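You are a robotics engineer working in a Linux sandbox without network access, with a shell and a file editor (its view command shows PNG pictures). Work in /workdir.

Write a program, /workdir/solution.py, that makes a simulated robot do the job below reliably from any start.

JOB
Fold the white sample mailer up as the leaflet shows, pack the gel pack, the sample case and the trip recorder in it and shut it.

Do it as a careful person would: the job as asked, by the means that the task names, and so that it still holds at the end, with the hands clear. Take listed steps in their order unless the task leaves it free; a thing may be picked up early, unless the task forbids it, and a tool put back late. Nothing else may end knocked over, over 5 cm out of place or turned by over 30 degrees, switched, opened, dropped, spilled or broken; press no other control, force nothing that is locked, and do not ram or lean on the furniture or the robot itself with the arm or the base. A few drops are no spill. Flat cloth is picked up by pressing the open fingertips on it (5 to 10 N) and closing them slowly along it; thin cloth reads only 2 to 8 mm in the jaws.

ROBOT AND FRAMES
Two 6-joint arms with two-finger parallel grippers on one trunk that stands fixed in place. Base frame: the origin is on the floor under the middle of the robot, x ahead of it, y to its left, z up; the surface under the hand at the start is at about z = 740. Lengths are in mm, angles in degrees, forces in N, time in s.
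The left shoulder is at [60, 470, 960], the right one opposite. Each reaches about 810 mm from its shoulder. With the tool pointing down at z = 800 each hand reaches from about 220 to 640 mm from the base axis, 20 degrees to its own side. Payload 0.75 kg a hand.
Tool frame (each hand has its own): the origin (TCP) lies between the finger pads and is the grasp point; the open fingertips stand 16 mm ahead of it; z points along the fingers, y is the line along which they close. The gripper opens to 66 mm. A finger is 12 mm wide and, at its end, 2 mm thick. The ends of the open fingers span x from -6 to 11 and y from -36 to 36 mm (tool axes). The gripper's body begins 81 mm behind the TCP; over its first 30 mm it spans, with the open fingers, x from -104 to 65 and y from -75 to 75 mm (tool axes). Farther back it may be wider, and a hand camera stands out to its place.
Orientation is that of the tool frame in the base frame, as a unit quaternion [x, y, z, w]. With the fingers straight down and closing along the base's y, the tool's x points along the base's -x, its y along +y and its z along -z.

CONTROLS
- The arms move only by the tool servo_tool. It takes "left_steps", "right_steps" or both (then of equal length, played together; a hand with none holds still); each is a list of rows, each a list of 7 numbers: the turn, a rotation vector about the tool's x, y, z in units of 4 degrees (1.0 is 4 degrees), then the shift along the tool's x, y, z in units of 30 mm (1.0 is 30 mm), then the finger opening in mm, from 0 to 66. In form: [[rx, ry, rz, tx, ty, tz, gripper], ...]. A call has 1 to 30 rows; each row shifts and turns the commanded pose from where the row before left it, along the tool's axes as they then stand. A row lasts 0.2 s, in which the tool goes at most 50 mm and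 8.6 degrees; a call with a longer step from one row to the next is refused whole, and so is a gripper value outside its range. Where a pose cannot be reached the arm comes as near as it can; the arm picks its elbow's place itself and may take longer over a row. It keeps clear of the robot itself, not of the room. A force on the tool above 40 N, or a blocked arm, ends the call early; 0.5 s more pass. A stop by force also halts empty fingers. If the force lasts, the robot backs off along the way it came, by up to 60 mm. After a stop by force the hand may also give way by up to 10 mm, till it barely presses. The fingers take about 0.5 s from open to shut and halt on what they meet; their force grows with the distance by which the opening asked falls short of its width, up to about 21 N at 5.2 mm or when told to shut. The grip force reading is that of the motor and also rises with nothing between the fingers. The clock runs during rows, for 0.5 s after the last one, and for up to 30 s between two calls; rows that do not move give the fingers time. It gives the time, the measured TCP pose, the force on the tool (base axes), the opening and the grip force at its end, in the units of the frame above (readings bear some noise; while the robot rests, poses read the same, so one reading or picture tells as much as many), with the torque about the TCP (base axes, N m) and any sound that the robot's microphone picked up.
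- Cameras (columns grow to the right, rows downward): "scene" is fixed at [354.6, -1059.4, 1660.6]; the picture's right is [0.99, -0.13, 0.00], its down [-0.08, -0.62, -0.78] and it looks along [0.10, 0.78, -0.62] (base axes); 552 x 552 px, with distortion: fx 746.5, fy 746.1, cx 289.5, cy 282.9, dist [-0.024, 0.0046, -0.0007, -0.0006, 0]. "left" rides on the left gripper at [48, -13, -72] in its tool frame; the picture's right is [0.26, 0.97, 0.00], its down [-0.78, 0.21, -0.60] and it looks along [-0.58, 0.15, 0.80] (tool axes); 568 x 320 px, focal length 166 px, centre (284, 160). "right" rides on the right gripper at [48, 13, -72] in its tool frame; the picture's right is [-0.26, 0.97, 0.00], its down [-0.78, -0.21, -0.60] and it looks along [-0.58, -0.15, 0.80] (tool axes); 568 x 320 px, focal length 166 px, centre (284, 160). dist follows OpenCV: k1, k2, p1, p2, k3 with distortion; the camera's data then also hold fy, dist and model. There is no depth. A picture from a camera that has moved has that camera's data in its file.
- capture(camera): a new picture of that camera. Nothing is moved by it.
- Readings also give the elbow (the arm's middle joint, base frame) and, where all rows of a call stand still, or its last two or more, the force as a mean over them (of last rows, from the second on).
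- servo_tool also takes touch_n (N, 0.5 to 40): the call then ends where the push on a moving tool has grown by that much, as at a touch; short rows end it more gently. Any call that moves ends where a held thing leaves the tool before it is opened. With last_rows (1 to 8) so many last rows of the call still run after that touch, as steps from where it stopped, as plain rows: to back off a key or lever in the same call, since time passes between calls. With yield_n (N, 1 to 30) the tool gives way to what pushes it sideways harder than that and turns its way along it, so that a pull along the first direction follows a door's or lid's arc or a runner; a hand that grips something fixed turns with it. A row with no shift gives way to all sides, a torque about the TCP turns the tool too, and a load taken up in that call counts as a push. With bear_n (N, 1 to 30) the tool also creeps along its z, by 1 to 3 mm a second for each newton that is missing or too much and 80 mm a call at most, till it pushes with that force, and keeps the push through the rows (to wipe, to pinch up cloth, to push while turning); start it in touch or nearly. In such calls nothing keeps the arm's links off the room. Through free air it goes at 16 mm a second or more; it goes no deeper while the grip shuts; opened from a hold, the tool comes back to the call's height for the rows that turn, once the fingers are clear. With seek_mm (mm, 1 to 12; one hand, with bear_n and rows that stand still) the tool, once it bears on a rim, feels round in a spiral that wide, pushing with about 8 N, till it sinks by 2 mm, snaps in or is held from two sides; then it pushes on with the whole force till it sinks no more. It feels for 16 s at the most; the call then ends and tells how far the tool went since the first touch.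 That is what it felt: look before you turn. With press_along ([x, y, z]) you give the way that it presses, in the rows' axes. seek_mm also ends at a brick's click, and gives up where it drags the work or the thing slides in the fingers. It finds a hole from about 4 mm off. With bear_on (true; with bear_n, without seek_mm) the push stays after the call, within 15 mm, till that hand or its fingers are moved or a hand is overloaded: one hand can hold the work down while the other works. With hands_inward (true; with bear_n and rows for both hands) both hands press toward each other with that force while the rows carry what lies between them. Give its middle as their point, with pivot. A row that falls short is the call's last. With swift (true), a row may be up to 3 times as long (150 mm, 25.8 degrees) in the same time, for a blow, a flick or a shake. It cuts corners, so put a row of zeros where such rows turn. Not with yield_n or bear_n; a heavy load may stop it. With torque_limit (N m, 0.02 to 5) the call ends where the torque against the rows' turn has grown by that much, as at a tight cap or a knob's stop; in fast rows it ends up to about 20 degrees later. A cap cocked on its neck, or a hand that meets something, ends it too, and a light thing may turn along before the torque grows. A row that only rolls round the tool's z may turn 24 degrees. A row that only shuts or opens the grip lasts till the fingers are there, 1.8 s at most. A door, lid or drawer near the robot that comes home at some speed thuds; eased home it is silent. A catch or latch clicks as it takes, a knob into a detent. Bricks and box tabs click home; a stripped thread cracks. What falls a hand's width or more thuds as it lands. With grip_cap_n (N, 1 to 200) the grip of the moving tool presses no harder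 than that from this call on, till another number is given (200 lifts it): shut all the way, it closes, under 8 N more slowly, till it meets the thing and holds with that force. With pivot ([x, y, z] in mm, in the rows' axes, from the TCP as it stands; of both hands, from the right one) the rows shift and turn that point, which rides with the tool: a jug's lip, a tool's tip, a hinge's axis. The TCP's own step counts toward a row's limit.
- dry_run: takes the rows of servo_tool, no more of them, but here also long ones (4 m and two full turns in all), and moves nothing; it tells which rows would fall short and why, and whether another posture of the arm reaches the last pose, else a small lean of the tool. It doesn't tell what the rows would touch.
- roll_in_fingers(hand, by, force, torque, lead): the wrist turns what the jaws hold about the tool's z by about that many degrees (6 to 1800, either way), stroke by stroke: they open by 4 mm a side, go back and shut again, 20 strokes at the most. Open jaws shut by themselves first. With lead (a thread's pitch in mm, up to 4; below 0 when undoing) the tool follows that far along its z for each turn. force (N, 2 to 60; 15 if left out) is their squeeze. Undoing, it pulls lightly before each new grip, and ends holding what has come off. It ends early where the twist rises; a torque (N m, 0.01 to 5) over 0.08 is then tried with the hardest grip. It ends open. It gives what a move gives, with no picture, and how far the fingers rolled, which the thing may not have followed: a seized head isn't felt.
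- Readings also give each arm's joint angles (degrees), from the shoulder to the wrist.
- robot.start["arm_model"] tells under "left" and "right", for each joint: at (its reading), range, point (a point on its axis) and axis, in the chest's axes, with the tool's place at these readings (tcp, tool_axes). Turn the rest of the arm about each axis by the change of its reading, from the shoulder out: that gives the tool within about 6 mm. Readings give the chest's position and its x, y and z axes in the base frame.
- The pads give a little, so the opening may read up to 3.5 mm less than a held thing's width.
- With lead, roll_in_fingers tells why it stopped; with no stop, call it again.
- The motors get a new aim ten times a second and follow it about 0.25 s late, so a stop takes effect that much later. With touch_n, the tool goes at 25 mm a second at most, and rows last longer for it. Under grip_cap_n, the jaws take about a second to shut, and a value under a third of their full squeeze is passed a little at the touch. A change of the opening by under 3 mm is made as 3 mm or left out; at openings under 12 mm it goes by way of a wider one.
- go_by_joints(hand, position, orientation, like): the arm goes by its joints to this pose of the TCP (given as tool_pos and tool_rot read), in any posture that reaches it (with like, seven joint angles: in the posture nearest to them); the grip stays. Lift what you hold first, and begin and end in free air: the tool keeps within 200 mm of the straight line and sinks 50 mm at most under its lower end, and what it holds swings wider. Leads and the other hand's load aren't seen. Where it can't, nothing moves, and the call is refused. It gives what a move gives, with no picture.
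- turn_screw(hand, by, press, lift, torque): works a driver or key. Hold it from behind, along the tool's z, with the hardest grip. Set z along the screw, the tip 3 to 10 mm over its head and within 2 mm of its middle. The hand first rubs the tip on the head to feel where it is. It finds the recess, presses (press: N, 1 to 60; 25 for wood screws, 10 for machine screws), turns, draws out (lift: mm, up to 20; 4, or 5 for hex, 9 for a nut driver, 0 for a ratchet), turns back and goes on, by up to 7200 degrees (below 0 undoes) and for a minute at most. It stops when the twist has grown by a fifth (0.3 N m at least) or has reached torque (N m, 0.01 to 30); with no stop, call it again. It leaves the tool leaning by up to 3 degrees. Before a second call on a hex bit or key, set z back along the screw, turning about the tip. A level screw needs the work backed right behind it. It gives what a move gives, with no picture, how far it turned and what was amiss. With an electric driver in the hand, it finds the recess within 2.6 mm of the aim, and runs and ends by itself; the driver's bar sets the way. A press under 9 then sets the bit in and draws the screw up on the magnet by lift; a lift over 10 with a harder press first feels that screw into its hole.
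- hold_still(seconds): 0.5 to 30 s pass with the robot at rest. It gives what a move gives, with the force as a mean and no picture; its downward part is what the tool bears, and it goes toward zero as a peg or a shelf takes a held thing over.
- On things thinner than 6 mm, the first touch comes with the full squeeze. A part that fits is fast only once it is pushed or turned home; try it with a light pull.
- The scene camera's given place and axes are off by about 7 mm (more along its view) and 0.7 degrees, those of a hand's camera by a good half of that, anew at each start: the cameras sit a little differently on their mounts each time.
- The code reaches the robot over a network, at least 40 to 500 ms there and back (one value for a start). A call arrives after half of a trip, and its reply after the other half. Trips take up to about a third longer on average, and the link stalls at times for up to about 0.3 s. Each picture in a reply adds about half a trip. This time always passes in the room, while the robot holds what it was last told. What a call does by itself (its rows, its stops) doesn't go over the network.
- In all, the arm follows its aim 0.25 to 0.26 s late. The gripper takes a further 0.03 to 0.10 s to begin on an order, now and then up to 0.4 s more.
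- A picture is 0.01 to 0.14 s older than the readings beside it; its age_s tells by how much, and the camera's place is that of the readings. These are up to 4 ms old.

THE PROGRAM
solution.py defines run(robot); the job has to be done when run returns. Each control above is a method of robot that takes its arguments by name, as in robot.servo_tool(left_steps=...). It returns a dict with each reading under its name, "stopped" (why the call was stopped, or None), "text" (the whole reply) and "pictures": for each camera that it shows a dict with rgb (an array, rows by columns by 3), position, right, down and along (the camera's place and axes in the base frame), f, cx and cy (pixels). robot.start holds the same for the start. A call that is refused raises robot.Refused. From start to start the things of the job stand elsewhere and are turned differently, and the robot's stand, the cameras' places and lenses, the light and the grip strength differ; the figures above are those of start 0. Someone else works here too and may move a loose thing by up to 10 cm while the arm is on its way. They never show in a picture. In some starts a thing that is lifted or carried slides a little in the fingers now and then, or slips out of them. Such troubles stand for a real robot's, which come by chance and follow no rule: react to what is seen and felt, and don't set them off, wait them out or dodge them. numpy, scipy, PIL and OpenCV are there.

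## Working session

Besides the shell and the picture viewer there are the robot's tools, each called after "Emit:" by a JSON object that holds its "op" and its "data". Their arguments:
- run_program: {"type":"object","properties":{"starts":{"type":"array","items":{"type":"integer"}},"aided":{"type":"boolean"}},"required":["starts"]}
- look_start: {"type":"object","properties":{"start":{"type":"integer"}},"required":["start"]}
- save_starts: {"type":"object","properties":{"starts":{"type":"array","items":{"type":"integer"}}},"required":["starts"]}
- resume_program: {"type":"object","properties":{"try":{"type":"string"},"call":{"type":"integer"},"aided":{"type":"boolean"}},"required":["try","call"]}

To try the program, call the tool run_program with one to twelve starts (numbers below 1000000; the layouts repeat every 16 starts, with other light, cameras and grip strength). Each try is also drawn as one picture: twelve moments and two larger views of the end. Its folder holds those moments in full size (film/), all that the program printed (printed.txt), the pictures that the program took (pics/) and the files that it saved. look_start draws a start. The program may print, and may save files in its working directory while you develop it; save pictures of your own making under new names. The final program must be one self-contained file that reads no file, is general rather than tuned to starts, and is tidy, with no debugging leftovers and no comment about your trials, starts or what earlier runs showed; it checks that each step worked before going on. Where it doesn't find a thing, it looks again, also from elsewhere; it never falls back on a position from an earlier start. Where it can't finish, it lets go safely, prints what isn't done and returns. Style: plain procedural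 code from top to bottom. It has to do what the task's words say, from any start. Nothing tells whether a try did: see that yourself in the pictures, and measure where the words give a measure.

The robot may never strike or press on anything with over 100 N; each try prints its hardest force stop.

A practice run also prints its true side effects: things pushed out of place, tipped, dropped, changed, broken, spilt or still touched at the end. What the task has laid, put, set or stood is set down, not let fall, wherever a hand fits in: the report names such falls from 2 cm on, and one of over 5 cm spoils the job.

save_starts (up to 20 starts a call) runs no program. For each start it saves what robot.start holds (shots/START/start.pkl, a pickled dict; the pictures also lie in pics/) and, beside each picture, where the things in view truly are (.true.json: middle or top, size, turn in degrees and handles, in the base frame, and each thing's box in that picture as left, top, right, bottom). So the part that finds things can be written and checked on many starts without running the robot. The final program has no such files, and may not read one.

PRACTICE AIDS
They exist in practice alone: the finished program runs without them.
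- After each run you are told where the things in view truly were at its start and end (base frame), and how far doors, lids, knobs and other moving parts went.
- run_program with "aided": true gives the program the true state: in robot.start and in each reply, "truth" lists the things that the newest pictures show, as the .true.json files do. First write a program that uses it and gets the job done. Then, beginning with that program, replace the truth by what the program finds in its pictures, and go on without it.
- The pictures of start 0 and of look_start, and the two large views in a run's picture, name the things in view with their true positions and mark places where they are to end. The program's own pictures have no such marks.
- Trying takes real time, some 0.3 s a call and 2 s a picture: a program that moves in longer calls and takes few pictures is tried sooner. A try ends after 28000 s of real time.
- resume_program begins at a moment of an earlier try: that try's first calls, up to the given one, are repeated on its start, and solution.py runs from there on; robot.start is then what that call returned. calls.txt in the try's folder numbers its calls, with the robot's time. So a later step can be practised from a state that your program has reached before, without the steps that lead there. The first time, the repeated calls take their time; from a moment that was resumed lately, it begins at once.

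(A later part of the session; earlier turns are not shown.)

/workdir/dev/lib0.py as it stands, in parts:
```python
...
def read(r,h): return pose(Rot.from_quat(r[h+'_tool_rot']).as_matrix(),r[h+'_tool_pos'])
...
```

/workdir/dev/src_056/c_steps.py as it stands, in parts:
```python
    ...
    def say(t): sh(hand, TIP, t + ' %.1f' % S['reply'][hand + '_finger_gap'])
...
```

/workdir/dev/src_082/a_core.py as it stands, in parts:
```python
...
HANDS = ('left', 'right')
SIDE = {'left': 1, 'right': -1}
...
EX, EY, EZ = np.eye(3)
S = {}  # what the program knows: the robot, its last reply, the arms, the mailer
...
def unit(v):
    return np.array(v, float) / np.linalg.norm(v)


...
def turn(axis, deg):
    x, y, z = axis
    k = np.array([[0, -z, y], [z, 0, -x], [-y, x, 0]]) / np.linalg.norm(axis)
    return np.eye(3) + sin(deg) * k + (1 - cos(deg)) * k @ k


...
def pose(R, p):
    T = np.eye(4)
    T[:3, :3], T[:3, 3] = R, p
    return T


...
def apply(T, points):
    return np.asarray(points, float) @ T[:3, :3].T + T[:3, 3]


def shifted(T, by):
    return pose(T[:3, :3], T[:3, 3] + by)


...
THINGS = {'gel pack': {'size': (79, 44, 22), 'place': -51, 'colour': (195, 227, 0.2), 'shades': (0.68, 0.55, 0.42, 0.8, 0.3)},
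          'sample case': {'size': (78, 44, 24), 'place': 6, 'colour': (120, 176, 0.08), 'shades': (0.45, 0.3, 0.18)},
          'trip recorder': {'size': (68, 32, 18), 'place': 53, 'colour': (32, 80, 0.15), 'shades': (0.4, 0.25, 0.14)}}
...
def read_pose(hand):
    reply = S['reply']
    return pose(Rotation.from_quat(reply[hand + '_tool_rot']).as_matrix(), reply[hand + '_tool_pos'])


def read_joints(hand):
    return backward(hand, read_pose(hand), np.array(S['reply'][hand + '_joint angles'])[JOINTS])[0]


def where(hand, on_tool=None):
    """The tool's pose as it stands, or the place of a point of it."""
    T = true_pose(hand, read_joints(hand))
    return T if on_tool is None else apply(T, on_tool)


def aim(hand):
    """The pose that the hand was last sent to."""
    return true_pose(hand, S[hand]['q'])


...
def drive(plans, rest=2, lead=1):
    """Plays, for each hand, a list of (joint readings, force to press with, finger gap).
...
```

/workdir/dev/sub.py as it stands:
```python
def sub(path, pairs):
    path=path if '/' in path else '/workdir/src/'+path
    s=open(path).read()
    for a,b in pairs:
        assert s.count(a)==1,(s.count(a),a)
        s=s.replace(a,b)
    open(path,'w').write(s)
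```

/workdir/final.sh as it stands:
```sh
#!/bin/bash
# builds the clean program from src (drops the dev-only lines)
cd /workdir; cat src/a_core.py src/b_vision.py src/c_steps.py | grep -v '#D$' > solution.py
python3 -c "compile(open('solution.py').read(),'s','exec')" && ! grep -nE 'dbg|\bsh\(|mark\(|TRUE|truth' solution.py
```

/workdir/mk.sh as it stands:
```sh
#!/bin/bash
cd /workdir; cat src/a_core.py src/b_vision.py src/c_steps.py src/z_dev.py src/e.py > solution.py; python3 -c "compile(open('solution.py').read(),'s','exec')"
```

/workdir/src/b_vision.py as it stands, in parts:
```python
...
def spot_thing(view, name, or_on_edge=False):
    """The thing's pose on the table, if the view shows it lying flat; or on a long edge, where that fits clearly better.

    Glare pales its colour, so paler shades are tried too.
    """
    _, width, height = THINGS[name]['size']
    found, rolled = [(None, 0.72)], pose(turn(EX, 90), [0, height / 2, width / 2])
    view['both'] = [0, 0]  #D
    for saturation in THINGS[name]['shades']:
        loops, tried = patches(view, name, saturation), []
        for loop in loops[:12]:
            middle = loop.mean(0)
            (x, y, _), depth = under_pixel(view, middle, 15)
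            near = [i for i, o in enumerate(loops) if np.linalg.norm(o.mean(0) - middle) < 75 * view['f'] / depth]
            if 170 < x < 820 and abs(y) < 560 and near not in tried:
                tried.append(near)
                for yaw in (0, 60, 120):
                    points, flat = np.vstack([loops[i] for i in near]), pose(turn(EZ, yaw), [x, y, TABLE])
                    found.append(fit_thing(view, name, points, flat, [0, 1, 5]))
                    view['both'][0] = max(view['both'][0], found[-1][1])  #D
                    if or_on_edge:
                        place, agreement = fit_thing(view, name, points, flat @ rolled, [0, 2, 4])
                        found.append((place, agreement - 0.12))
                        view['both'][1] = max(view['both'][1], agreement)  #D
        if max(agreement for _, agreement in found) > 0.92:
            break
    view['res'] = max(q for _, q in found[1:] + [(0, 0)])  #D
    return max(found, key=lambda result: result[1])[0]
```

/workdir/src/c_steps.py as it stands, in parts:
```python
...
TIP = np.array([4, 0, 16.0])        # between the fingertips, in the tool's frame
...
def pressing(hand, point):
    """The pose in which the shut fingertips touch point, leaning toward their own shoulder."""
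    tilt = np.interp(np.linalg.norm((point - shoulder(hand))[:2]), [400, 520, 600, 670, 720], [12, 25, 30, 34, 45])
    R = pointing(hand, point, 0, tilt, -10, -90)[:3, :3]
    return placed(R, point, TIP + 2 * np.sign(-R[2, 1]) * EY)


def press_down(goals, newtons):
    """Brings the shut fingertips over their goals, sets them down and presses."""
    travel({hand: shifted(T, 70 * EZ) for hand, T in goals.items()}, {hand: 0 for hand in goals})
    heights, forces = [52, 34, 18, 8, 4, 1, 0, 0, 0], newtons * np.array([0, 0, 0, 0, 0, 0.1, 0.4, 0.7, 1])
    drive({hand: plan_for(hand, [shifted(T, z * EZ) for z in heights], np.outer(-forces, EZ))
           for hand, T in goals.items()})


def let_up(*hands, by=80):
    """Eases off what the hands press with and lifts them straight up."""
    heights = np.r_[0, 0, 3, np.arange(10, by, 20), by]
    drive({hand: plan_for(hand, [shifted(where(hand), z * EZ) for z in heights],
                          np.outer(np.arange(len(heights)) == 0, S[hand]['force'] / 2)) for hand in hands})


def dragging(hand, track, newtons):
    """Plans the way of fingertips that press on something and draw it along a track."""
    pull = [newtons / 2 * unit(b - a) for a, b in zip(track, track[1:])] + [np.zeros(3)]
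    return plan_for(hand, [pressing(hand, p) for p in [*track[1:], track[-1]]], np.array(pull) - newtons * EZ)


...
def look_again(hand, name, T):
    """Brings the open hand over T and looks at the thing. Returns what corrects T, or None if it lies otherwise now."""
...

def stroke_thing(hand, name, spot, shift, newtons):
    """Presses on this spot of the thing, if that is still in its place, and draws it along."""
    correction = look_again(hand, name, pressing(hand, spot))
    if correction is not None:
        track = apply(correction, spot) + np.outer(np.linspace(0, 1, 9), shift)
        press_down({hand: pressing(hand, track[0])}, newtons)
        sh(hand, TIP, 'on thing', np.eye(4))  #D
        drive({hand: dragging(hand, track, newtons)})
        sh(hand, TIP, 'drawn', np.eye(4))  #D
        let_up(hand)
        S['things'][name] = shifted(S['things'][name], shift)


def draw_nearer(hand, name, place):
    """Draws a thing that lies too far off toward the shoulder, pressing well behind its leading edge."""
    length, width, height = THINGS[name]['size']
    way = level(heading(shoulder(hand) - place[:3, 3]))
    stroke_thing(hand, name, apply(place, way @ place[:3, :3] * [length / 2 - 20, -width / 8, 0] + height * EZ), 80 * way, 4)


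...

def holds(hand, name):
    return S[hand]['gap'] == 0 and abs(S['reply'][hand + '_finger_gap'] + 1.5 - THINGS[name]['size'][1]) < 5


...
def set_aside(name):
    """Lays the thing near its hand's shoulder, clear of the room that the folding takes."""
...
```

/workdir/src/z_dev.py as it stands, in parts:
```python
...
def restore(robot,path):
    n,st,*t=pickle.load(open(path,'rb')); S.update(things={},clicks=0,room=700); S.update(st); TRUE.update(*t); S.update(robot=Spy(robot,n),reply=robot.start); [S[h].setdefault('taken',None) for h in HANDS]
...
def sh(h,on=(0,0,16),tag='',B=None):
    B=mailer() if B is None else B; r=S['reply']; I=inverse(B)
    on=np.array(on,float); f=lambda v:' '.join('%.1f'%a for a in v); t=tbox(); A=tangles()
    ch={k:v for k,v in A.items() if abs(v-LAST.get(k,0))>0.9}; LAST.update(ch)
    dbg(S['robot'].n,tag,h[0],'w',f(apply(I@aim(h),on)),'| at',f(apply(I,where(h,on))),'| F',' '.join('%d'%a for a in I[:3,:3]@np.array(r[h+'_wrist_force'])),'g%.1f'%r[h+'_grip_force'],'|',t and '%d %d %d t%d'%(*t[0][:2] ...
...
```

View /workdir/v/a.png

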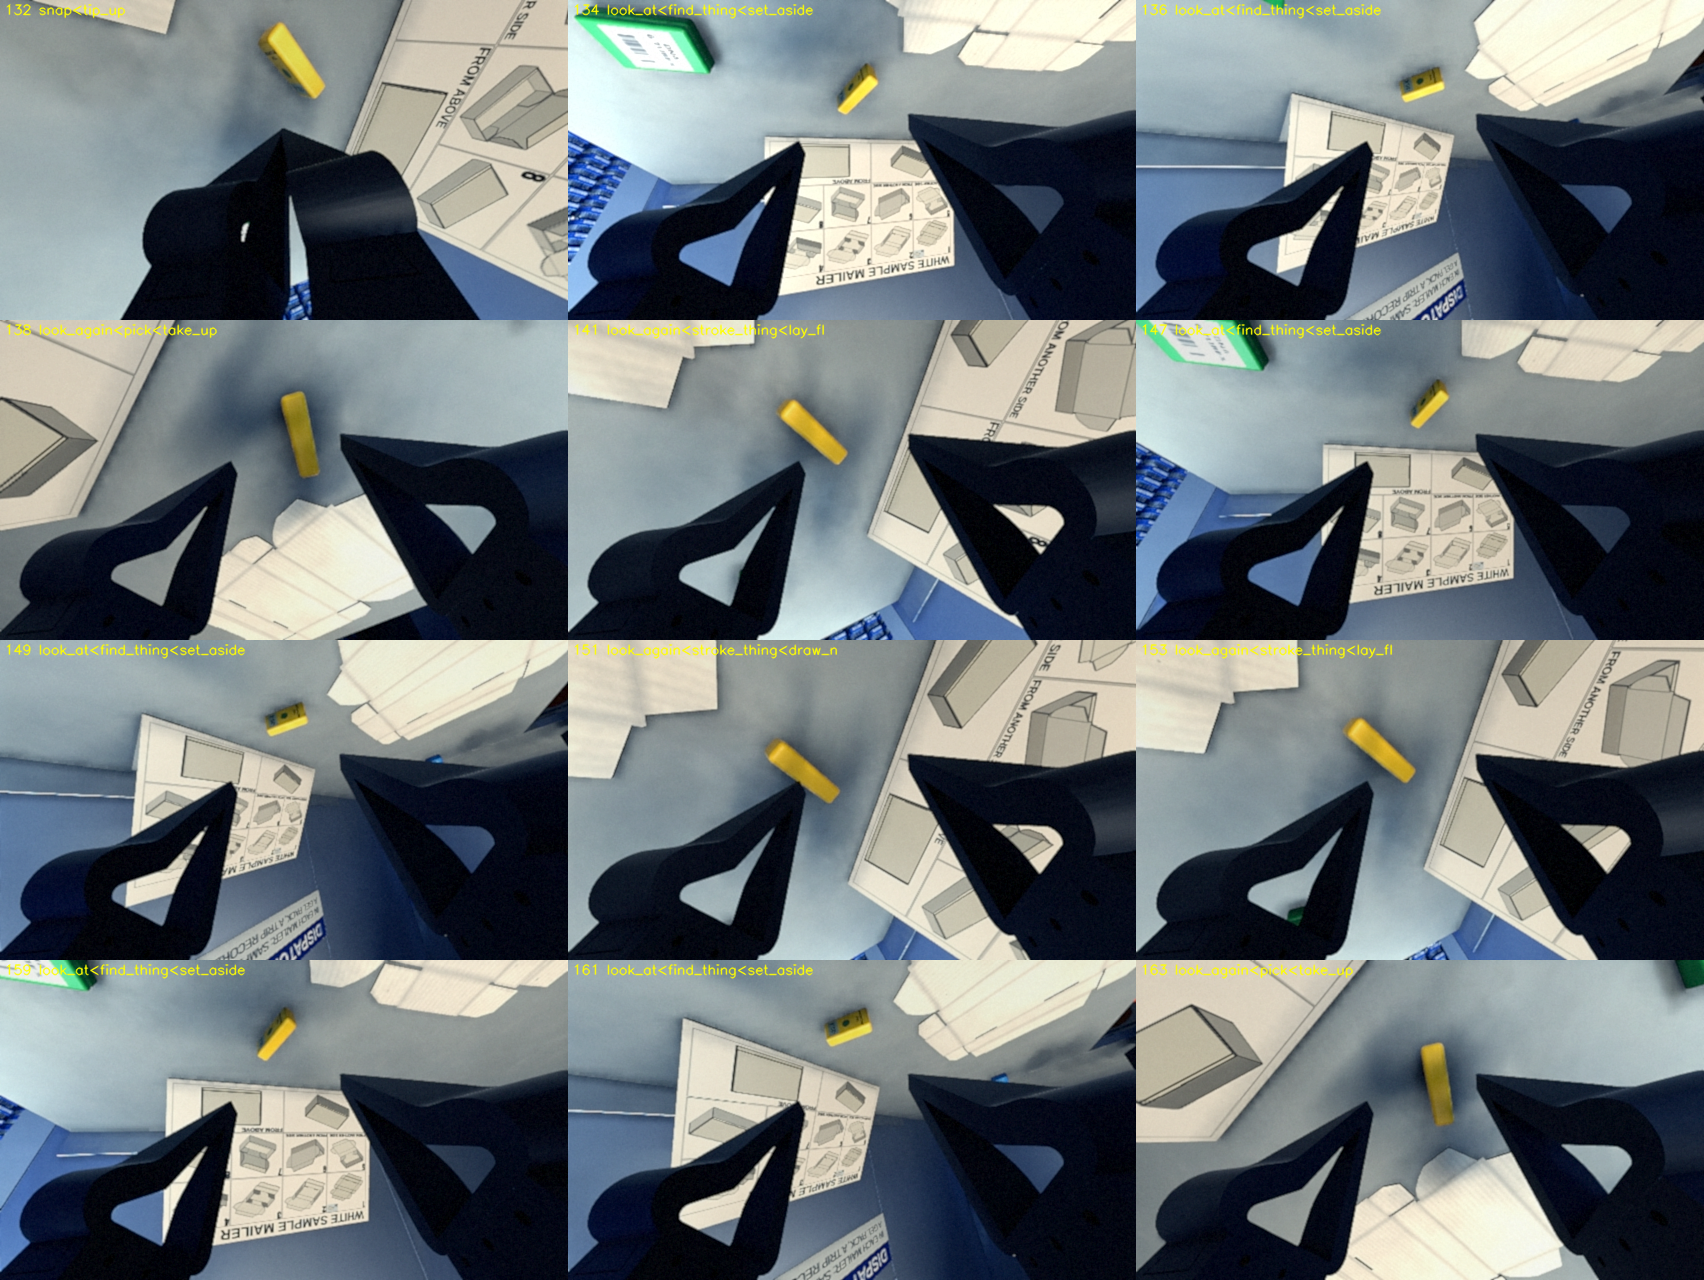

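```bash
cd /workdir && python3 - <<'EOF'
exec(open('dev/sub.py').read())
s=open('src/c_steps.py').read()
a=s.index('def draw_nearer('); b=s.index('def holds(')
s=s[:a]+'''def inward(hand, place):
    """The way from a thing to the part of the table that the hand reaches best."""
    return np.r_[[420, SIDE[hand] * 370] - place[:2, 3], 0]


def draw_nearer(hand, name, place):
    """Draws a thing inward that can't be gripped where it lies, pressing well behind its leading edge."""
    (length, width, height), way = THINGS[name]['size'], inward(hand, place)
    spot = apply(place, unit(way) @ place[:3, :3] * [length / 2 - 20, -width / 8, 0] + height * EZ)
    stroke_thing(hand, name, spot, unit(way) * np.clip(np.linalg.norm(way), 20, 80), 4)


def lay_flat(hand, name, place):
    """Rolls a thing that stands on a long edge over, inward."""
    _, width, height = THINGS[name]['size']
    way = place[:3, 2] * np.sign(place[:3, 2] @ inward(hand, place))
    stroke_thing(hand, name, apply(place, [0, width / 2, height / 2]) + 2 * way, 1.3 * width * way, 4)


'''+s[b:]
open('src/c_steps.py','w').write(s)
sub('b_vision.py',[('agreement - 0.12','agreement - 0.07')])
EOF
cat > src/e.py <<'EOF'
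def main(robot):
    restore(robot,'/workdir/runs/086_start152/mark_up_tri.pkl'); name='trip recorder'
    set_aside(name)
    say(S['robot'].n,'after',name,TRUE[name]['centre'],TRUE[name]['tilt'])
EOF
./mk.sh
```

```text
(no output)
```

Emit:
{"op": "resume_program", "data": {"try": "086_start152", "call": 132, "aided": true}}

```text
start 152: the program ran to its end; ended at 403 s after 42 calls; force stops 0; side effects: none; picture: runs/087_start152/film.png
truly, at the start (base frame, mm): white sample mailer middle [425.0, -4.0, 741.0], turned -177.0 degrees; gel pack middle [634.0, 300.0, 751.0], turned -144.0 degrees; white sample mailer inside top [425.0, -6.0, 743.0], turned -177.0 degrees; sample case middle [555.0, -348.0, 752.0], turned 13.0 degrees; trip recorder middle [647.0, -151.0, 749.0], turned -116.0 degrees; white sample mailer right front ear middle [308.0, 71.0, 741.0], turned to -0.0 degrees (shut 90.0, open 0.0); white sample mailer wall top middle [420.0, 99.0, 741.0], turned to -0.0 degrees (shut 90.0, open 0.0); white sample mailer inner wall middle [419.0, 123.0, 741.0], turned to 0.0 degrees (shut 90.0, open 0.0); white sample mailer front wall middle [421.0, 74.0, 741.0], turned to -0.0 degrees (shut 90.0, open 0.0); white sample mailer right side middle [312.0, -10.0, 741.0], turned to 0.0 degrees (shut 90.0, open 0.0); white sample mailer right lid wing middle [329.0, -163.0, 741.0], turned to 0.0 degrees (shut 90.0, open 0.0); white sample mailer lid flap middle [435.0, -224.0, 741.0], turned to 0.0 degrees (shut 90.0, open 0.0); white sample mailer lid middle [432.0, -155.0, 741.0], turned to -0.0 degrees (shut 90.0, open 0.0); white sample mailer right back ear middle [315.0, -87.0, 741.0], turned to 0.0 degrees (shut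 90.0, open 0.0); white sample mailer left front ear middle [534.0, 81.0, 741.0], turned to -0.0 degrees (shut 90.0, open 0.0); white sample mailer back wall middle [428.0, -83.0, 741.0], turned to -0.0 degrees (shut 90.0, open 0.0)
truly, at the end (base frame, mm): 
truly, parts that move: white sample mailer right front ear turns from 90 (shut) to 0 (open) degrees: -0 at the start, -0 to -0 on the way, -0 at the end; white sample mailer wall top turns from 90 (shut) to 0 (open) degrees: -0 at the start, -0 to -0 on the way, -0 at the end; white sample mailer inner wall turns from 90 (shut) to 0 (open) degrees: 0 at the start, 0 to 0 on the way, 0 at the end; white sample mailer front wall turns from 90 (shut) to 0 (open) degrees: -0 at the start, -0 to -0 on the way, -0 at the end; white sample mailer right side turns from 90 (shut) to 0 (open) degrees: 0 at the start, 0 to 0 on the way, 0 at the end; white sample mailer right lid wing turns from 90 (shut) to 0 (open) degrees: 0 at the start, 0 to 0 on the way, 0 at the end; white sample mailer lid flap turns from 90 (shut) to 0 (open) degrees: 0 at the start, 0 to 0 on the way, 0 at the end; white sample mailer lid turns from 90 (shut) to 0 (open) degrees: -0 at the start, -0 to -0 on the way, -0 at the end
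174 after trip recorder [477.0, -443.0, 749.0] 180
```

```bash
cd /workdir && cut -c1-200 runs/087_start152/dbg.txt
```

```text
134 spot right trip recorder q0.59 both 0.59 0.00 None ([606.0, -235.0, 756.0], -31.0, 90)
136 spot right trip recorder q0.93 both 0.93 0.00 (array([ 616.4, -226.1]), -32, '') ([606.0, -235.0, 756.0], -31.0, 90)
138 spot right trip recorder q0.93 both 0.40 1.00 (array([ 616. , -227.9]), -32, 'EDGE') ([606.0, -235.0, 756.0], -31.0, 90)
141 spot right trip recorder q0.93 both 0.33 1.00 (array([ 615.6, -228.6]), -32, 'EDGE') ([606.0, -235.0, 756.0], -31.0, 90)
143 on thing r w 611.2 -237.0 773.0 | at 611.1 -237.0 773.4 | F -4 -1 3 g22.2 | 425 -4 -177 t0 
144 drawn r w 589.4 -272.4 772.9 | at 591.0 -273.4 773.5 | F 1 0 2 g22.3 | 425 -4 -177 t0 
147 spot right trip recorder q0.59 both 0.59 0.00 None ([586.0, -272.0, 756.0], 150.0, 90)
149 spot right trip recorder q0.92 both 0.92 0.00 (array([ 597.1, -263.8]), 148, '') ([586.0, -272.0, 756.0], 150.0, 90)
151 spot right trip recorder q0.93 both 0.30 1.00 (array([ 594.7, -263.9]), -34, 'EDGE') ([586.0, -272.0, 756.0], 150.0, 90)
154 spot right trip recorder q0.93 both 0.32 1.00 (array([ 595.5, -265.5]), -33, 'EDGE') ([586.0, -272.0, 756.0], 150.0, 90)
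156 on thing r w 590.7 -274.2 772.9 | at 590.0 -276.0 773.8 | F -7 -2 3 g20.9 | 425 -4 -177 t0 
157 drawn r w 567.7 -308.9 772.9 | at 564.2 -309.6 767.9 | F 0 0 -2 g21.0 | 425 -4 -177 t0 
160 spot right trip recorder q1.00 both 1.00 0.00 (array([ 587.6, -280.1]), 142, '') ([581.0, -279.0, 749.0], 143.0, 180)
162 spot right trip recorder q1.00 both 1.00 0.15 (array([ 586.1, -279.9]), 142, '') ([581.0, -279.0, 749.0], 143.0, 180)
163 down r w 0.0 0.0 7.0 | at 0.2 -0.5 7.7 | F 6 10 0 g0.0 | 425 -4 -177 t0 
164 picked 31.0 r w 0.0 0.0 7.0 | at 0.1 -0.6 7.8 | F 2 5 -1 g28.1 | 425 -4 -177 t0 
in hand [ 1.3 -0.  -3.6 -0.   0.2  0. ] [0.6, 1.0, 1.0, 1.0] 180
170 put r w -31.2 442.3 7.0 | at -31.0 440.3 8.2 | F 0 0 1 g27.9 | 425 -4 -177 t0 
174 spot right trip recorder q0.99 both 0.99 0.00 (array([ 482.5, -443.9]), 91, '') ([477.0, -443.0, 749.0], 90.0, 180)
174 after trip recorder [477.0, -443.0, 749.0] 180
```

```bash
cd /workdir && python3 - <<'EOF'
exec(open('dev/sub.py').read())
sub('c_steps.py',[('height / 2]) + 2 * way','height / 2]) + 4 * way')])
EOF
cat > src/e.py <<'EOF'
def main(robot):
    restore(robot,'/workdir/runs/083_start153/mark_rec.pkl'); name='sample case'
    for hand in HANDS: S[hand].update(command=read_pose(hand),q=read_joints(hand),trips=0,force=np.zeros(3),gap=66)
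    S['things']['gel pack']=pose(turn(EZ,90),[380,445,740])
    set_aside(name)
    say(S['robot'].n,'after',name,TRUE[name]['centre'],TRUE[name]['tilt'])
    print('\n'.join(d[:170] for d in DBG))
EOF
./mk.sh
```

```text
(no output)
```

Emit:
{"op": "resume_program", "data": {"try": "082_start153", "call": 57, "aided": true}}

```text
start 153: the program ran to its end; ended at 210 s after 33 calls; force stops 0; side effects: none; picture: runs/088_start153/film.png
truly, at the start (base frame, mm): white sample mailer middle [446.0, 132.0, 741.0], turned 178.0 degrees; gel pack middle [332.0, 322.0, 751.0], turned 46.0 degrees; white sample mailer inside top [446.0, 130.0, 743.0], turned 178.0 degrees; sample case middle [635.0, -225.0, 752.0], turned -142.0 degrees; trip recorder middle [462.0, -342.0, 749.0], turned 3.0 degrees; white sample mailer wall top middle [450.0, 235.0, 741.0], turned to -0.0 degrees (shut 90.0, open 0.0); white sample mailer inner wall middle [451.0, 260.0, 741.0], turned to 0.0 degrees (shut 90.0, open 0.0); white sample mailer front wall middle [449.0, 210.0, 741.0], turned to -0.0 degrees (shut 90.0, open 0.0); white sample mailer right lid wing middle [337.0, -17.0, 741.0], turned to 0.0 degrees (shut 90.0, open 0.0); white sample mailer lid flap middle [437.0, -88.0, 741.0], turned to 0.0 degrees (shut 90.0, open 0.0); white sample mailer right front ear middle [336.0, 217.0, 741.0], turned to -0.0 degrees (shut 90.0, open 0.0); white sample mailer lid middle [440.0, -19.0, 741.0], turned to -0.0 degrees (shut 90.0, open 0.0); white sample mailer left front ear middle [562.0, 208.0, 741.0], turned to -0.0 degrees (shut 90.0, open 0.0); white sample mailer right side middle [333.0, 137.0, 741.0], turned to 0.0 degrees (shut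 90.0, open 0.0); white sample mailer right back ear middle [330.0, 59.0, 741.0], turned to 0.0 degrees (shut 90.0, open 0.0); white sample mailer left side middle [559.0, 127.0, 741.0], turned to 0.0 degrees (shut 90.0, open 0.0)
truly, at the end (base frame, mm): white sample mailer middle [446.0, 132.0, 741.0], turned 178.0 degrees; gel pack middle [377.0, 441.0, 751.0], turned 179.0 degrees; white sample mailer inside top [446.0, 130.0, 743.0], turned 178.0 degrees; sample case middle [381.0, -448.0, 752.0], turned -180.0 degrees; trip recorder middle [479.0, -450.0, 749.0], turned -179.0 degrees; white sample mailer right front ear middle [336.0, 217.0, 741.0], turned to -0.0 degrees (shut 90.0, open 0.0); white sample mailer inner wall middle [451.0, 260.0, 741.0], turned to 0.0 degrees (shut 90.0, open 0.0); white sample mailer wall top middle [450.0, 235.0, 741.0], turned to -0.0 degrees (shut 90.0, open 0.0); white sample mailer front wall middle [449.0, 210.0, 741.0], turned to -0.0 degrees (shut 90.0, open 0.0); white sample mailer right side middle [333.0, 137.0, 741.0], turned to 0.0 degrees (shut 90.0, open 0.0); white sample mailer left front ear middle [562.0, 208.0, 741.0], turned to -0.0 degrees (shut 90.0, open 0.0); white sample mailer right back ear middle [330.0, 59.0, 741.0], turned to 0.0 degrees (shut 90.0, open 0.0); white sample mailer back wall middle [443.0, 54.0, 741.0], turned to -0.0 degrees (shut 90.0, open 0.0); white sample mailer left side middle [559.0, 127.0, 741.0], turned to 0.0 degrees (shut 90.0, open 0.0); white sample mailer right lid wing middle [337.0, -17.0, 741.0], turned to 0.0 degrees (shut 90.0, open 0.0); white sample mailer left back ear middle [556.0, 50.0, 741.0], turned to 0.0 degrees (shut 90.0, open 0.0)
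truly, parts that move: white sample mailer wall top turns from 90 (shut) to 0 (open) degrees: -0 at the start, -0 to -0 on the way, -0 at the end; white sample mailer inner wall turns from 90 (shut) to 0 (open) degrees: 0 at the start, 0 to 0 on the way, 0 at the end; white sample mailer front wall turns from 90 (shut) to 0 (open) degrees: -0 at the start, -0 to -0 on the way, -0 at the end; white sample mailer right lid wing turns from 90 (shut) to 0 (open) degrees: 0 at the start, 0 to 0 on the way, 0 at the end; white sample mailer lid flap turns from 90 (shut) to 0 (open) degrees: 0 at the start, 0 to 0 on the way, 0 at the end; white sample mailer right front ear turns from 90 (shut) to 0 (open) degrees: -0 at the start, -0 to -0 on the way, -0 at the end; white sample mailer lid turns from 90 (shut) to 0 (open) degrees: -0 at the start, -0 to -0 on the way, -0 at the end; white sample mailer left front ear turns from 90 (shut) to 0 (open) degrees: -0 at the start, -0 to -0 on the way, -0 at the end
70 after sample case [381.0, -448.0, 752.0] 0
40 spot right sample case q1.00 both 1.00 0.00 (array([ 639.8, -218.8]), -50, '') ([635.0, -225.0, 752.0], -52.0, 0)
42 spot right sample case q1.00 both 1.00 0.30 (array([ 636.4, -221. ]), -51, '') ([635.0, -225.0, 752.0], -52.0, 0)
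44 on thing r w 641.0 -215.3 765.1 | at 636.5 -215.7 758.0 | F -1 0 0 g26.3 | 446 132 178 t0 
45 drawn r w 575.2 -260.6 764.9 | at 574.6 -260.5 759.3 | F 5 1 -2 g25.8 | 446 132 178 t0 
48 spot right sample case q1.00 both 1.00 0.00 (array([ 615.6, -153.4]), -49, '') ([609.0, -162.0, 752.0], -49.0, 0)
50 spot right sample case q1.00 both 1.00 0.21 (array([ 609.9, -157.7]), -49, '') ([609.0, -162.0, 752.0], -49.0, 0)
52 on thing r w 616.7 -154.7 765.1 | at 616.2 -155.4 766.1 | F -1 0 3 g25.4 | 446 132 178 t0 
53 drawn r w 563.2 -214.0 764.9 | at 564.2 -212.9 766.4 | F 7 3 0 g25.9 | 446 132 178 t0 
56 spot right sample case q1.00 both 1.00 0.00 (array([ 561.3, -211.6]), 126, '') ([556.0, -219.0, 752.0], -52.0, 0)
58 spot right sample case q1.00 both 1.00 0.15 (array([ 555.4, -214. ]), 128, '') ([556.0, -219.0, 752.0], -52.0, 0)
59 down r w 0.0 0.0 11.0 | at 0.6 -0.5 14.3 | F 2 13 1 g0.1 | 446 132 178 t0 
60 picked 42.9 r w 0.0 0.0 11.0 | at 0.5 -1.3 15.6 | F 0 0 0 g33.4 | 446 132 178 t0 
in hand [-0.8  0.  -3.5 -0.   0.1 -0. ] [0.6, 1.0, 1.0, 1.0] 1
66 put r w 41.4 581.8 11.0 | at 39.1 579.8 15.2 | F 2 0 16 g33.2 | 446 132 178 t0 
70 spot right sample case q1.00 both 1.00 0.00 (array([ 387.1, -444. ]), 90, '') ([381.0, -448.0, 752.0], -90.0, 0)
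70 after sample case [381.0, -448.0, 752.0] 0
```

Emit:
{"op": "resume_program", "data": {"try": "082_start153", "call": 64, "aided": true}}

```text
start 153: the program ran to its end; ended at 218 s after 27 calls; force stops 0; side effects: none; picture: runs/089_start153/film.png
truly, at the start (base frame, mm): white sample mailer middle [446.0, 132.0, 741.0], turned 178.0 degrees; gel pack middle [332.0, 322.0, 751.0], turned 46.0 degrees; white sample mailer inside top [446.0, 130.0, 743.0], turned 178.0 degrees; sample case middle [635.0, -225.0, 752.0], turned -142.0 degrees; trip recorder middle [462.0, -342.0, 749.0], turned 3.0 degrees; white sample mailer wall top middle [450.0, 235.0, 741.0], turned to -0.0 degrees (shut 90.0, open 0.0); white sample mailer inner wall middle [451.0, 260.0, 741.0], turned to 0.0 degrees (shut 90.0, open 0.0); white sample mailer front wall middle [449.0, 210.0, 741.0], turned to -0.0 degrees (shut 90.0, open 0.0); white sample mailer right lid wing middle [337.0, -17.0, 741.0], turned to 0.0 degrees (shut 90.0, open 0.0); white sample mailer lid flap middle [437.0, -88.0, 741.0], turned to 0.0 degrees (shut 90.0, open 0.0); white sample mailer right front ear middle [336.0, 217.0, 741.0], turned to -0.0 degrees (shut 90.0, open 0.0); white sample mailer lid middle [440.0, -19.0, 741.0], turned to -0.0 degrees (shut 90.0, open 0.0); white sample mailer left front ear middle [562.0, 208.0, 741.0], turned to -0.0 degrees (shut 90.0, open 0.0); white sample mailer right side middle [333.0, 137.0, 741.0], turned to 0.0 degrees (shut 90.0, open 0.0); white sample mailer right back ear middle [330.0, 59.0, 741.0], turned to 0.0 degrees (shut 90.0, open 0.0); white sample mailer left side middle [559.0, 127.0, 741.0], turned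 to 0.0 degrees (shut 90.0, open 0.0)
truly, at the end (base frame, mm): white sample mailer middle [446.0, 132.0, 741.0], turned 178.0 degrees; gel pack middle [377.0, 441.0, 751.0], turned 179.0 degrees; white sample mailer inside top [446.0, 130.0, 743.0], turned 178.0 degrees; sample case middle [380.0, -448.0, 752.0], turned 180.0 degrees; trip recorder middle [479.0, -450.0, 749.0], turned -179.0 degrees; white sample mailer right front ear middle [336.0, 217.0, 741.0], turned to -0.0 degrees (shut 90.0, open 0.0); white sample mailer inner wall middle [451.0, 260.0, 741.0], turned to 0.0 degrees (shut 90.0, open 0.0); white sample mailer wall top middle [450.0, 235.0, 741.0], turned to -0.0 degrees (shut 90.0, open 0.0); white sample mailer front wall middle [449.0, 210.0, 741.0], turned to -0.0 degrees (shut 90.0, open 0.0); white sample mailer right side middle [333.0, 137.0, 741.0], turned to 0.0 degrees (shut 90.0, open 0.0); white sample mailer left front ear middle [562.0, 208.0, 741.0], turned to -0.0 degrees (shut 90.0, open 0.0); white sample mailer right back ear middle [330.0, 59.0, 741.0], turned to 0.0 degrees (shut 90.0, open 0.0); white sample mailer back wall middle [443.0, 54.0, 741.0], turned to -0.0 degrees (shut 90.0, open 0.0); white sample mailer left side middle [559.0, 127.0, 741.0], turned to 0.0 degrees (shut 90.0, open 0.0); white sample mailer right lid wing middle [337.0, -17.0, 741.0], turned to 0.0 degrees (shut 90.0, open 0.0); white sample mailer left back ear middle [556.0, 50.0, 741.0], turned to 0.0 degrees (shut 90.0, open 0.0)
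truly, parts that move: white sample mailer wall top turns from 90 (shut) to 0 (open) degrees: -0 at the start, -0 to -0 on the way, -0 at the end; white sample mailer inner wall turns from 90 (shut) to 0 (open) degrees: 0 at the start, 0 to 0 on the way, 0 at the end; white sample mailer front wall turns from 90 (shut) to 0 (open) degrees: -0 at the start, -0 to -0 on the way, -0 at the end; white sample mailer right lid wing turns from 90 (shut) to 0 (open) degrees: 0 at the start, 0 to 0 on the way, 0 at the end; white sample mailer lid flap turns from 90 (shut) to 0 (open) degrees: 0 at the start, 0 to 0 on the way, 0 at the end; white sample mailer right front ear turns from 90 (shut) to 0 (open) degrees: -0 at the start, -0 to -0 on the way, -0 at the end; white sample mailer lid turns from 90 (shut) to 0 (open) degrees: -0 at the start, -0 to -0 on the way, -0 at the end; white sample mailer left front ear turns from 90 (shut) to 0 (open) degrees: -0 at the start, -0 to -0 on the way, -0 at the end
64 after sample case [380.0, -448.0, 752.0] 180
39 spot right sample case q0.79 both 0.79 0.00 (array([ 594.6, -167.8]), -49, '') ([584.0, -182.0, 762.0], -49.0, 90)
41 spot right sample case q0.93 both 0.37 1.00 (array([ 576.1, -186.1]), 130, 'EDGE') ([584.0, -182.0, 762.0], -49.0, 90)
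43 spot right sample case q0.93 both 0.28 1.00 (array([ 577.4, -185.7]), 131, 'EDGE') ([584.0, -182.0, 762.0], -49.0, 90)
45 on thing r w 585.1 -179.0 785.0 | at 584.7 -179.1 786.7 | F 0 0 0 g25.9 | 446 132 178 t0 
46 drawn r w 541.6 -216.1 784.9 | at 541.9 -216.6 784.2 | F 2 1 -2 g26.2 | 446 132 178 t0 
49 spot right sample case q1.00 both 1.00 0.00 (array([ 578.9, -183.7]), -50, '') ([575.0, -191.0, 752.0], 128.0, 180)
51 spot right sample case q1.00 both 1.00 0.13 (array([ 574.2, -186.9]), -52, '') ([575.0, -191.0, 752.0], 128.0, 180)
52 down r w -0.0 -0.0 11.0 | at -0.8 1.6 15.7 | F -1 -19 1 g0.1 | 446 132 178 t0 
53 picked 42.9 r w -0.0 -0.0 11.0 | at -0.6 3.1 15.8 | F 1 13 3 g32.7 | 446 132 178 t0 
in hand [ 1.   0.  -4.8  0.  -0.6  0. ] [0.6, 1.0, 1.0, 1.0] 178
60 put r w 41.3 583.5 11.0 | at 39.4 582.5 16.9 | F 1 1 15 g33.4 | 446 132 178 t0 
64 spot right sample case q1.00 both 1.00 0.00 (array([ 386.7, -443.4]), 90, '') ([380.0, -448.0, 752.0], 270.0, 180)
64 after sample case [380.0, -448.0, 752.0] 180
```

```bash
cd /workdir && python3 - <<'EOF'
exec(open('dev/sub.py').read())
sub('c_steps.py',[('''    """Presses on this spot of the thing, if that is still in its place, and draws it along."""
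    correction = look_again(hand, name, pressing(hand, spot))
    if correction is not None:
        track = apply(correction, spot) + np.outer(np.linspace(0, 1, 9), shift)
        press_down({hand: pressing(hand, track[0])}, newtons)
        sh(hand, TIP, 'on thing', np.eye(4))  #D
        drive({hand: dragging(hand, track, newtons)})
        sh(hand, TIP, 'drawn', np.eye(4))  #D
        let_up(hand)
        S['things'][name] = shifted(S['things'][name], shift)
''','''    """Presses on this spot of the thing and draws it along, if it is seen and felt to be there."""
    correction = look_again(hand, name, pressing(hand, spot))
    if correction is None:
        return
    track = apply(correction, spot) + np.outer(np.linspace(0, 1, 9), shift)
    press_down({hand: pressing(hand, track[0])}, 4)
    sh(hand, TIP, 'on thing', np.eye(4))  #D
    if where(hand)[2, 3] > aim(hand)[2, 3] - 5:
        drive({hand: dragging(hand, track, 4)})
        sh(hand, TIP, 'drawn', np.eye(4))  #D
        S['things'][name] = shifted(S['things'][name], shift)
    let_up(hand)
'''),
('def stroke_thing(hand, name, spot, shift, newtons):','def stroke_thing(hand, name, spot, shift):'),
('20, 80), 4)','20, 80))'),('1.3 * width * way, 4)','1.3 * width * way)')])
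EOF
grep -h "on thing" runs/07[0-9]*/dbg.txt runs/06[0-9]*/dbg.txt 2>/dev/null | awk '{print $8, $13, $13-$8}' | sort -k3 -n | tr '\n' ';'; echo; sed -n '/^def look_again/,/^def grip_as_seen/p' src/c_steps.py | grep -v '#D$'
```

```text
763.0 760.2 -2.8;759.1 756.5 -2.6;765.1 762.8 -2.3;759.1 756.9 -2.2;759.1 757.5 -1.6;759.1 757.9 -1.2;765.0 764.2 -0.8;765.0 764.4 -0.6;765.1 764.6 -0.5;759.1 758.7 -0.4;765.0 764.6 -0.4;765.1 764.8 -0.3;759.1 758.9 -0.2;765.0 765.7 0.7;765.0 767.5 2.5;765.0 767.8 2.8;
def look_again(hand, name, T):
    """Brings the open hand over T and looks at the thing. Returns what corrects T, or None if it lies otherwise now."""
    place = S['things'][name]
    travel({hand: shifted(T, 60 * EZ)}, {hand: 66})
    seen = spot_thing(take(hand), name, or_on_edge=True)
    if seen is None:
        return None
    if seen[:3, 0] @ place[:3, 0] < 0:
        seen = seen @ twist(np.r_[0, 0, 0, 180 * seen[2, :3]], corners_of(name).mean(0))
    S['things'][name] = seen
    shift, swing = np.linalg.norm(difference(place, seen).reshape(2, 3), axis=1)
    return seen @ inverse(place) if shift < 20 and swing < 20 else None


def stroke_thing(hand, name, spot, shift):
    """Presses on this spot of the thing and draws it along, if it is seen and felt to be there."""
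    correction = look_again(hand, name, pressing(hand, spot))
    if correction is None:
        return
    track = apply(correction, spot) + np.outer(np.linspace(0, 1, 9), shift)
    press_down({hand: pressing(hand, track[0])}, 4)
    if where(hand)[2, 3] > aim(hand)[2, 3] - 5:
        drive({hand: dragging(hand, track, 4)})
        S['things'][name] = shifted(S['things'][name], shift)
    let_up(hand)


def inward(hand, place):
    """The way from a thing to the part of the table that the hand reaches best."""
    return np.r_[[420, SIDE[hand] * 370] - place[:2, 3], 0]


def draw_nearer(hand, name, place):
    """Draws a thing inward that can't be gripped where it lies, pressing well behind its leading edge."""
    (length, width, height), way = THINGS[name]['size'], inward(hand, place)
    spot = apply(place, unit(way) @ place[:3, :3] * [length / 2 - 20, -width / 8, 0] + height * EZ)
    stroke_thing(hand, name, spot, unit(way) * np.clip(np.linalg.norm(way), 20, 80))


def lay_flat(hand, name, place):
    """Rolls a thing that stands on a long edge over, inward."""
    _, width, height = THINGS[name]['size']
    way = place[:3, 2] * np.sign(place[:3, 2] @ inward(hand, place))
    stroke_thing(hand, name, apply(place, [0, width / 2, height / 2]) + 4 * way, 1.3 * width * way)


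def holds(hand, name):
    return S[hand]['gap'] == 0 and abs(S['reply'][hand + '_finger_gap'] + 1.5 - THINGS[name]['size'][1]) < 5


def pick(hand, name, T):
    """Checks from above that the thing still lies at the grip T, then takes it. Returns whether it is held."""
    correction = look_again(hand, name, T)
    if correction is None or posture_for(hand, correction @ T) is None:
        return False
    T = correction @ T
    follow(hand, line(aim(hand), shifted(T, 35 * EZ), 14) + line(shifted(T, 35 * EZ), T, 12))
    follow(hand, [T] * 2, gap=0)
    S[hand]['taken'] = name, T
    if holds(hand, name):
        follow(hand, [shifted(T, z * EZ) for z in (5, 15, 30)])
    if not holds(hand, name):
        let_go(hand, 66)
    return holds(hand, name)


def take_up(hand, name, goal, suits):
    """Picks the thing up and returns the grip and its goal; or else makes it easier to take, and returns None."""
    place = S['things'][name]
    choice = choose_grip(hand, name, place, goal, suits)
    if choice is None:
        draw_nearer(hand, name, place)
    elif pick(hand, name, place @ choice[0]):
        return choice
    if S['things'][name][2, 2] < 0.5:
        lay_flat(hand, name, S['things'][name])
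    return None


def grip_as_seen(hand, name, grip):
```

```bash
cd /workdir && sed -i 's/aim(hand)\[2, 3\] - 5:\n        drive({hand: dragging/X/' src/c_steps.py && python3 - <<'EOF'
exec(open('/workdir/dev/sub.py').read())
sub('c_steps.py',[('''    if where(hand)[2, 3] > aim(hand)[2, 3] - 5:
        drive({hand: dragging''','''    if where(hand)[2, 3] > aim(hand)[2, 3] - 5.5:
        drive({hand: dragging''')])
EOF
printf 'def main(robot):\n    full(Spy(robot))\n' > src/e.py && ./mk.sh && (timeout 550 python3 dev/mock.py 9 2>&1 | tail -4); ./final.sh; python3 dev/unused.py; cp solution.py dev/final_090.py; rm -rf dev/src_090; cp -r src dev/src_090; md5sum solution.py
```

```text
EXC TypeError("spot() got an unexpected keyword argument 'or_on_edge'") [('run', 2010), ('attempt', 1966), ('clear_table', 1893), ('set_aside', 1872), ('take_up', 1830), ('pick', 1808), ('look_again', 1758)]
cal:19
time 56 calls 13
unused top run 1948
undefined []
max line 132
f208e182ea2a5b300e5c041a82b1ada2  solution.py
```

```bash
cd /workdir && grep -n "def spot" dev/mock.py && sed -i 's/def spot(\([a-z]*\), *\([a-z]*\))/def spot(\1,\2,**kw)/' dev/mock.py && ./mk.sh && (timeout 550 python3 dev/mock.py 9 2>&1 | tail -3); ./final.sh; md5sum solution.py
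```

```text
50:def spot(v,n):
The mailer is folded, packed and shut.
cal:19 clear:76 laid:102 sides:146 ears:206 front:237 down:252 rolled:272 open:292 flap:338 gel:358 sample:378 trip:397 shut:443
time 977 calls 360
f208e182ea2a5b300e5c041a82b1ada2  solution.py
```

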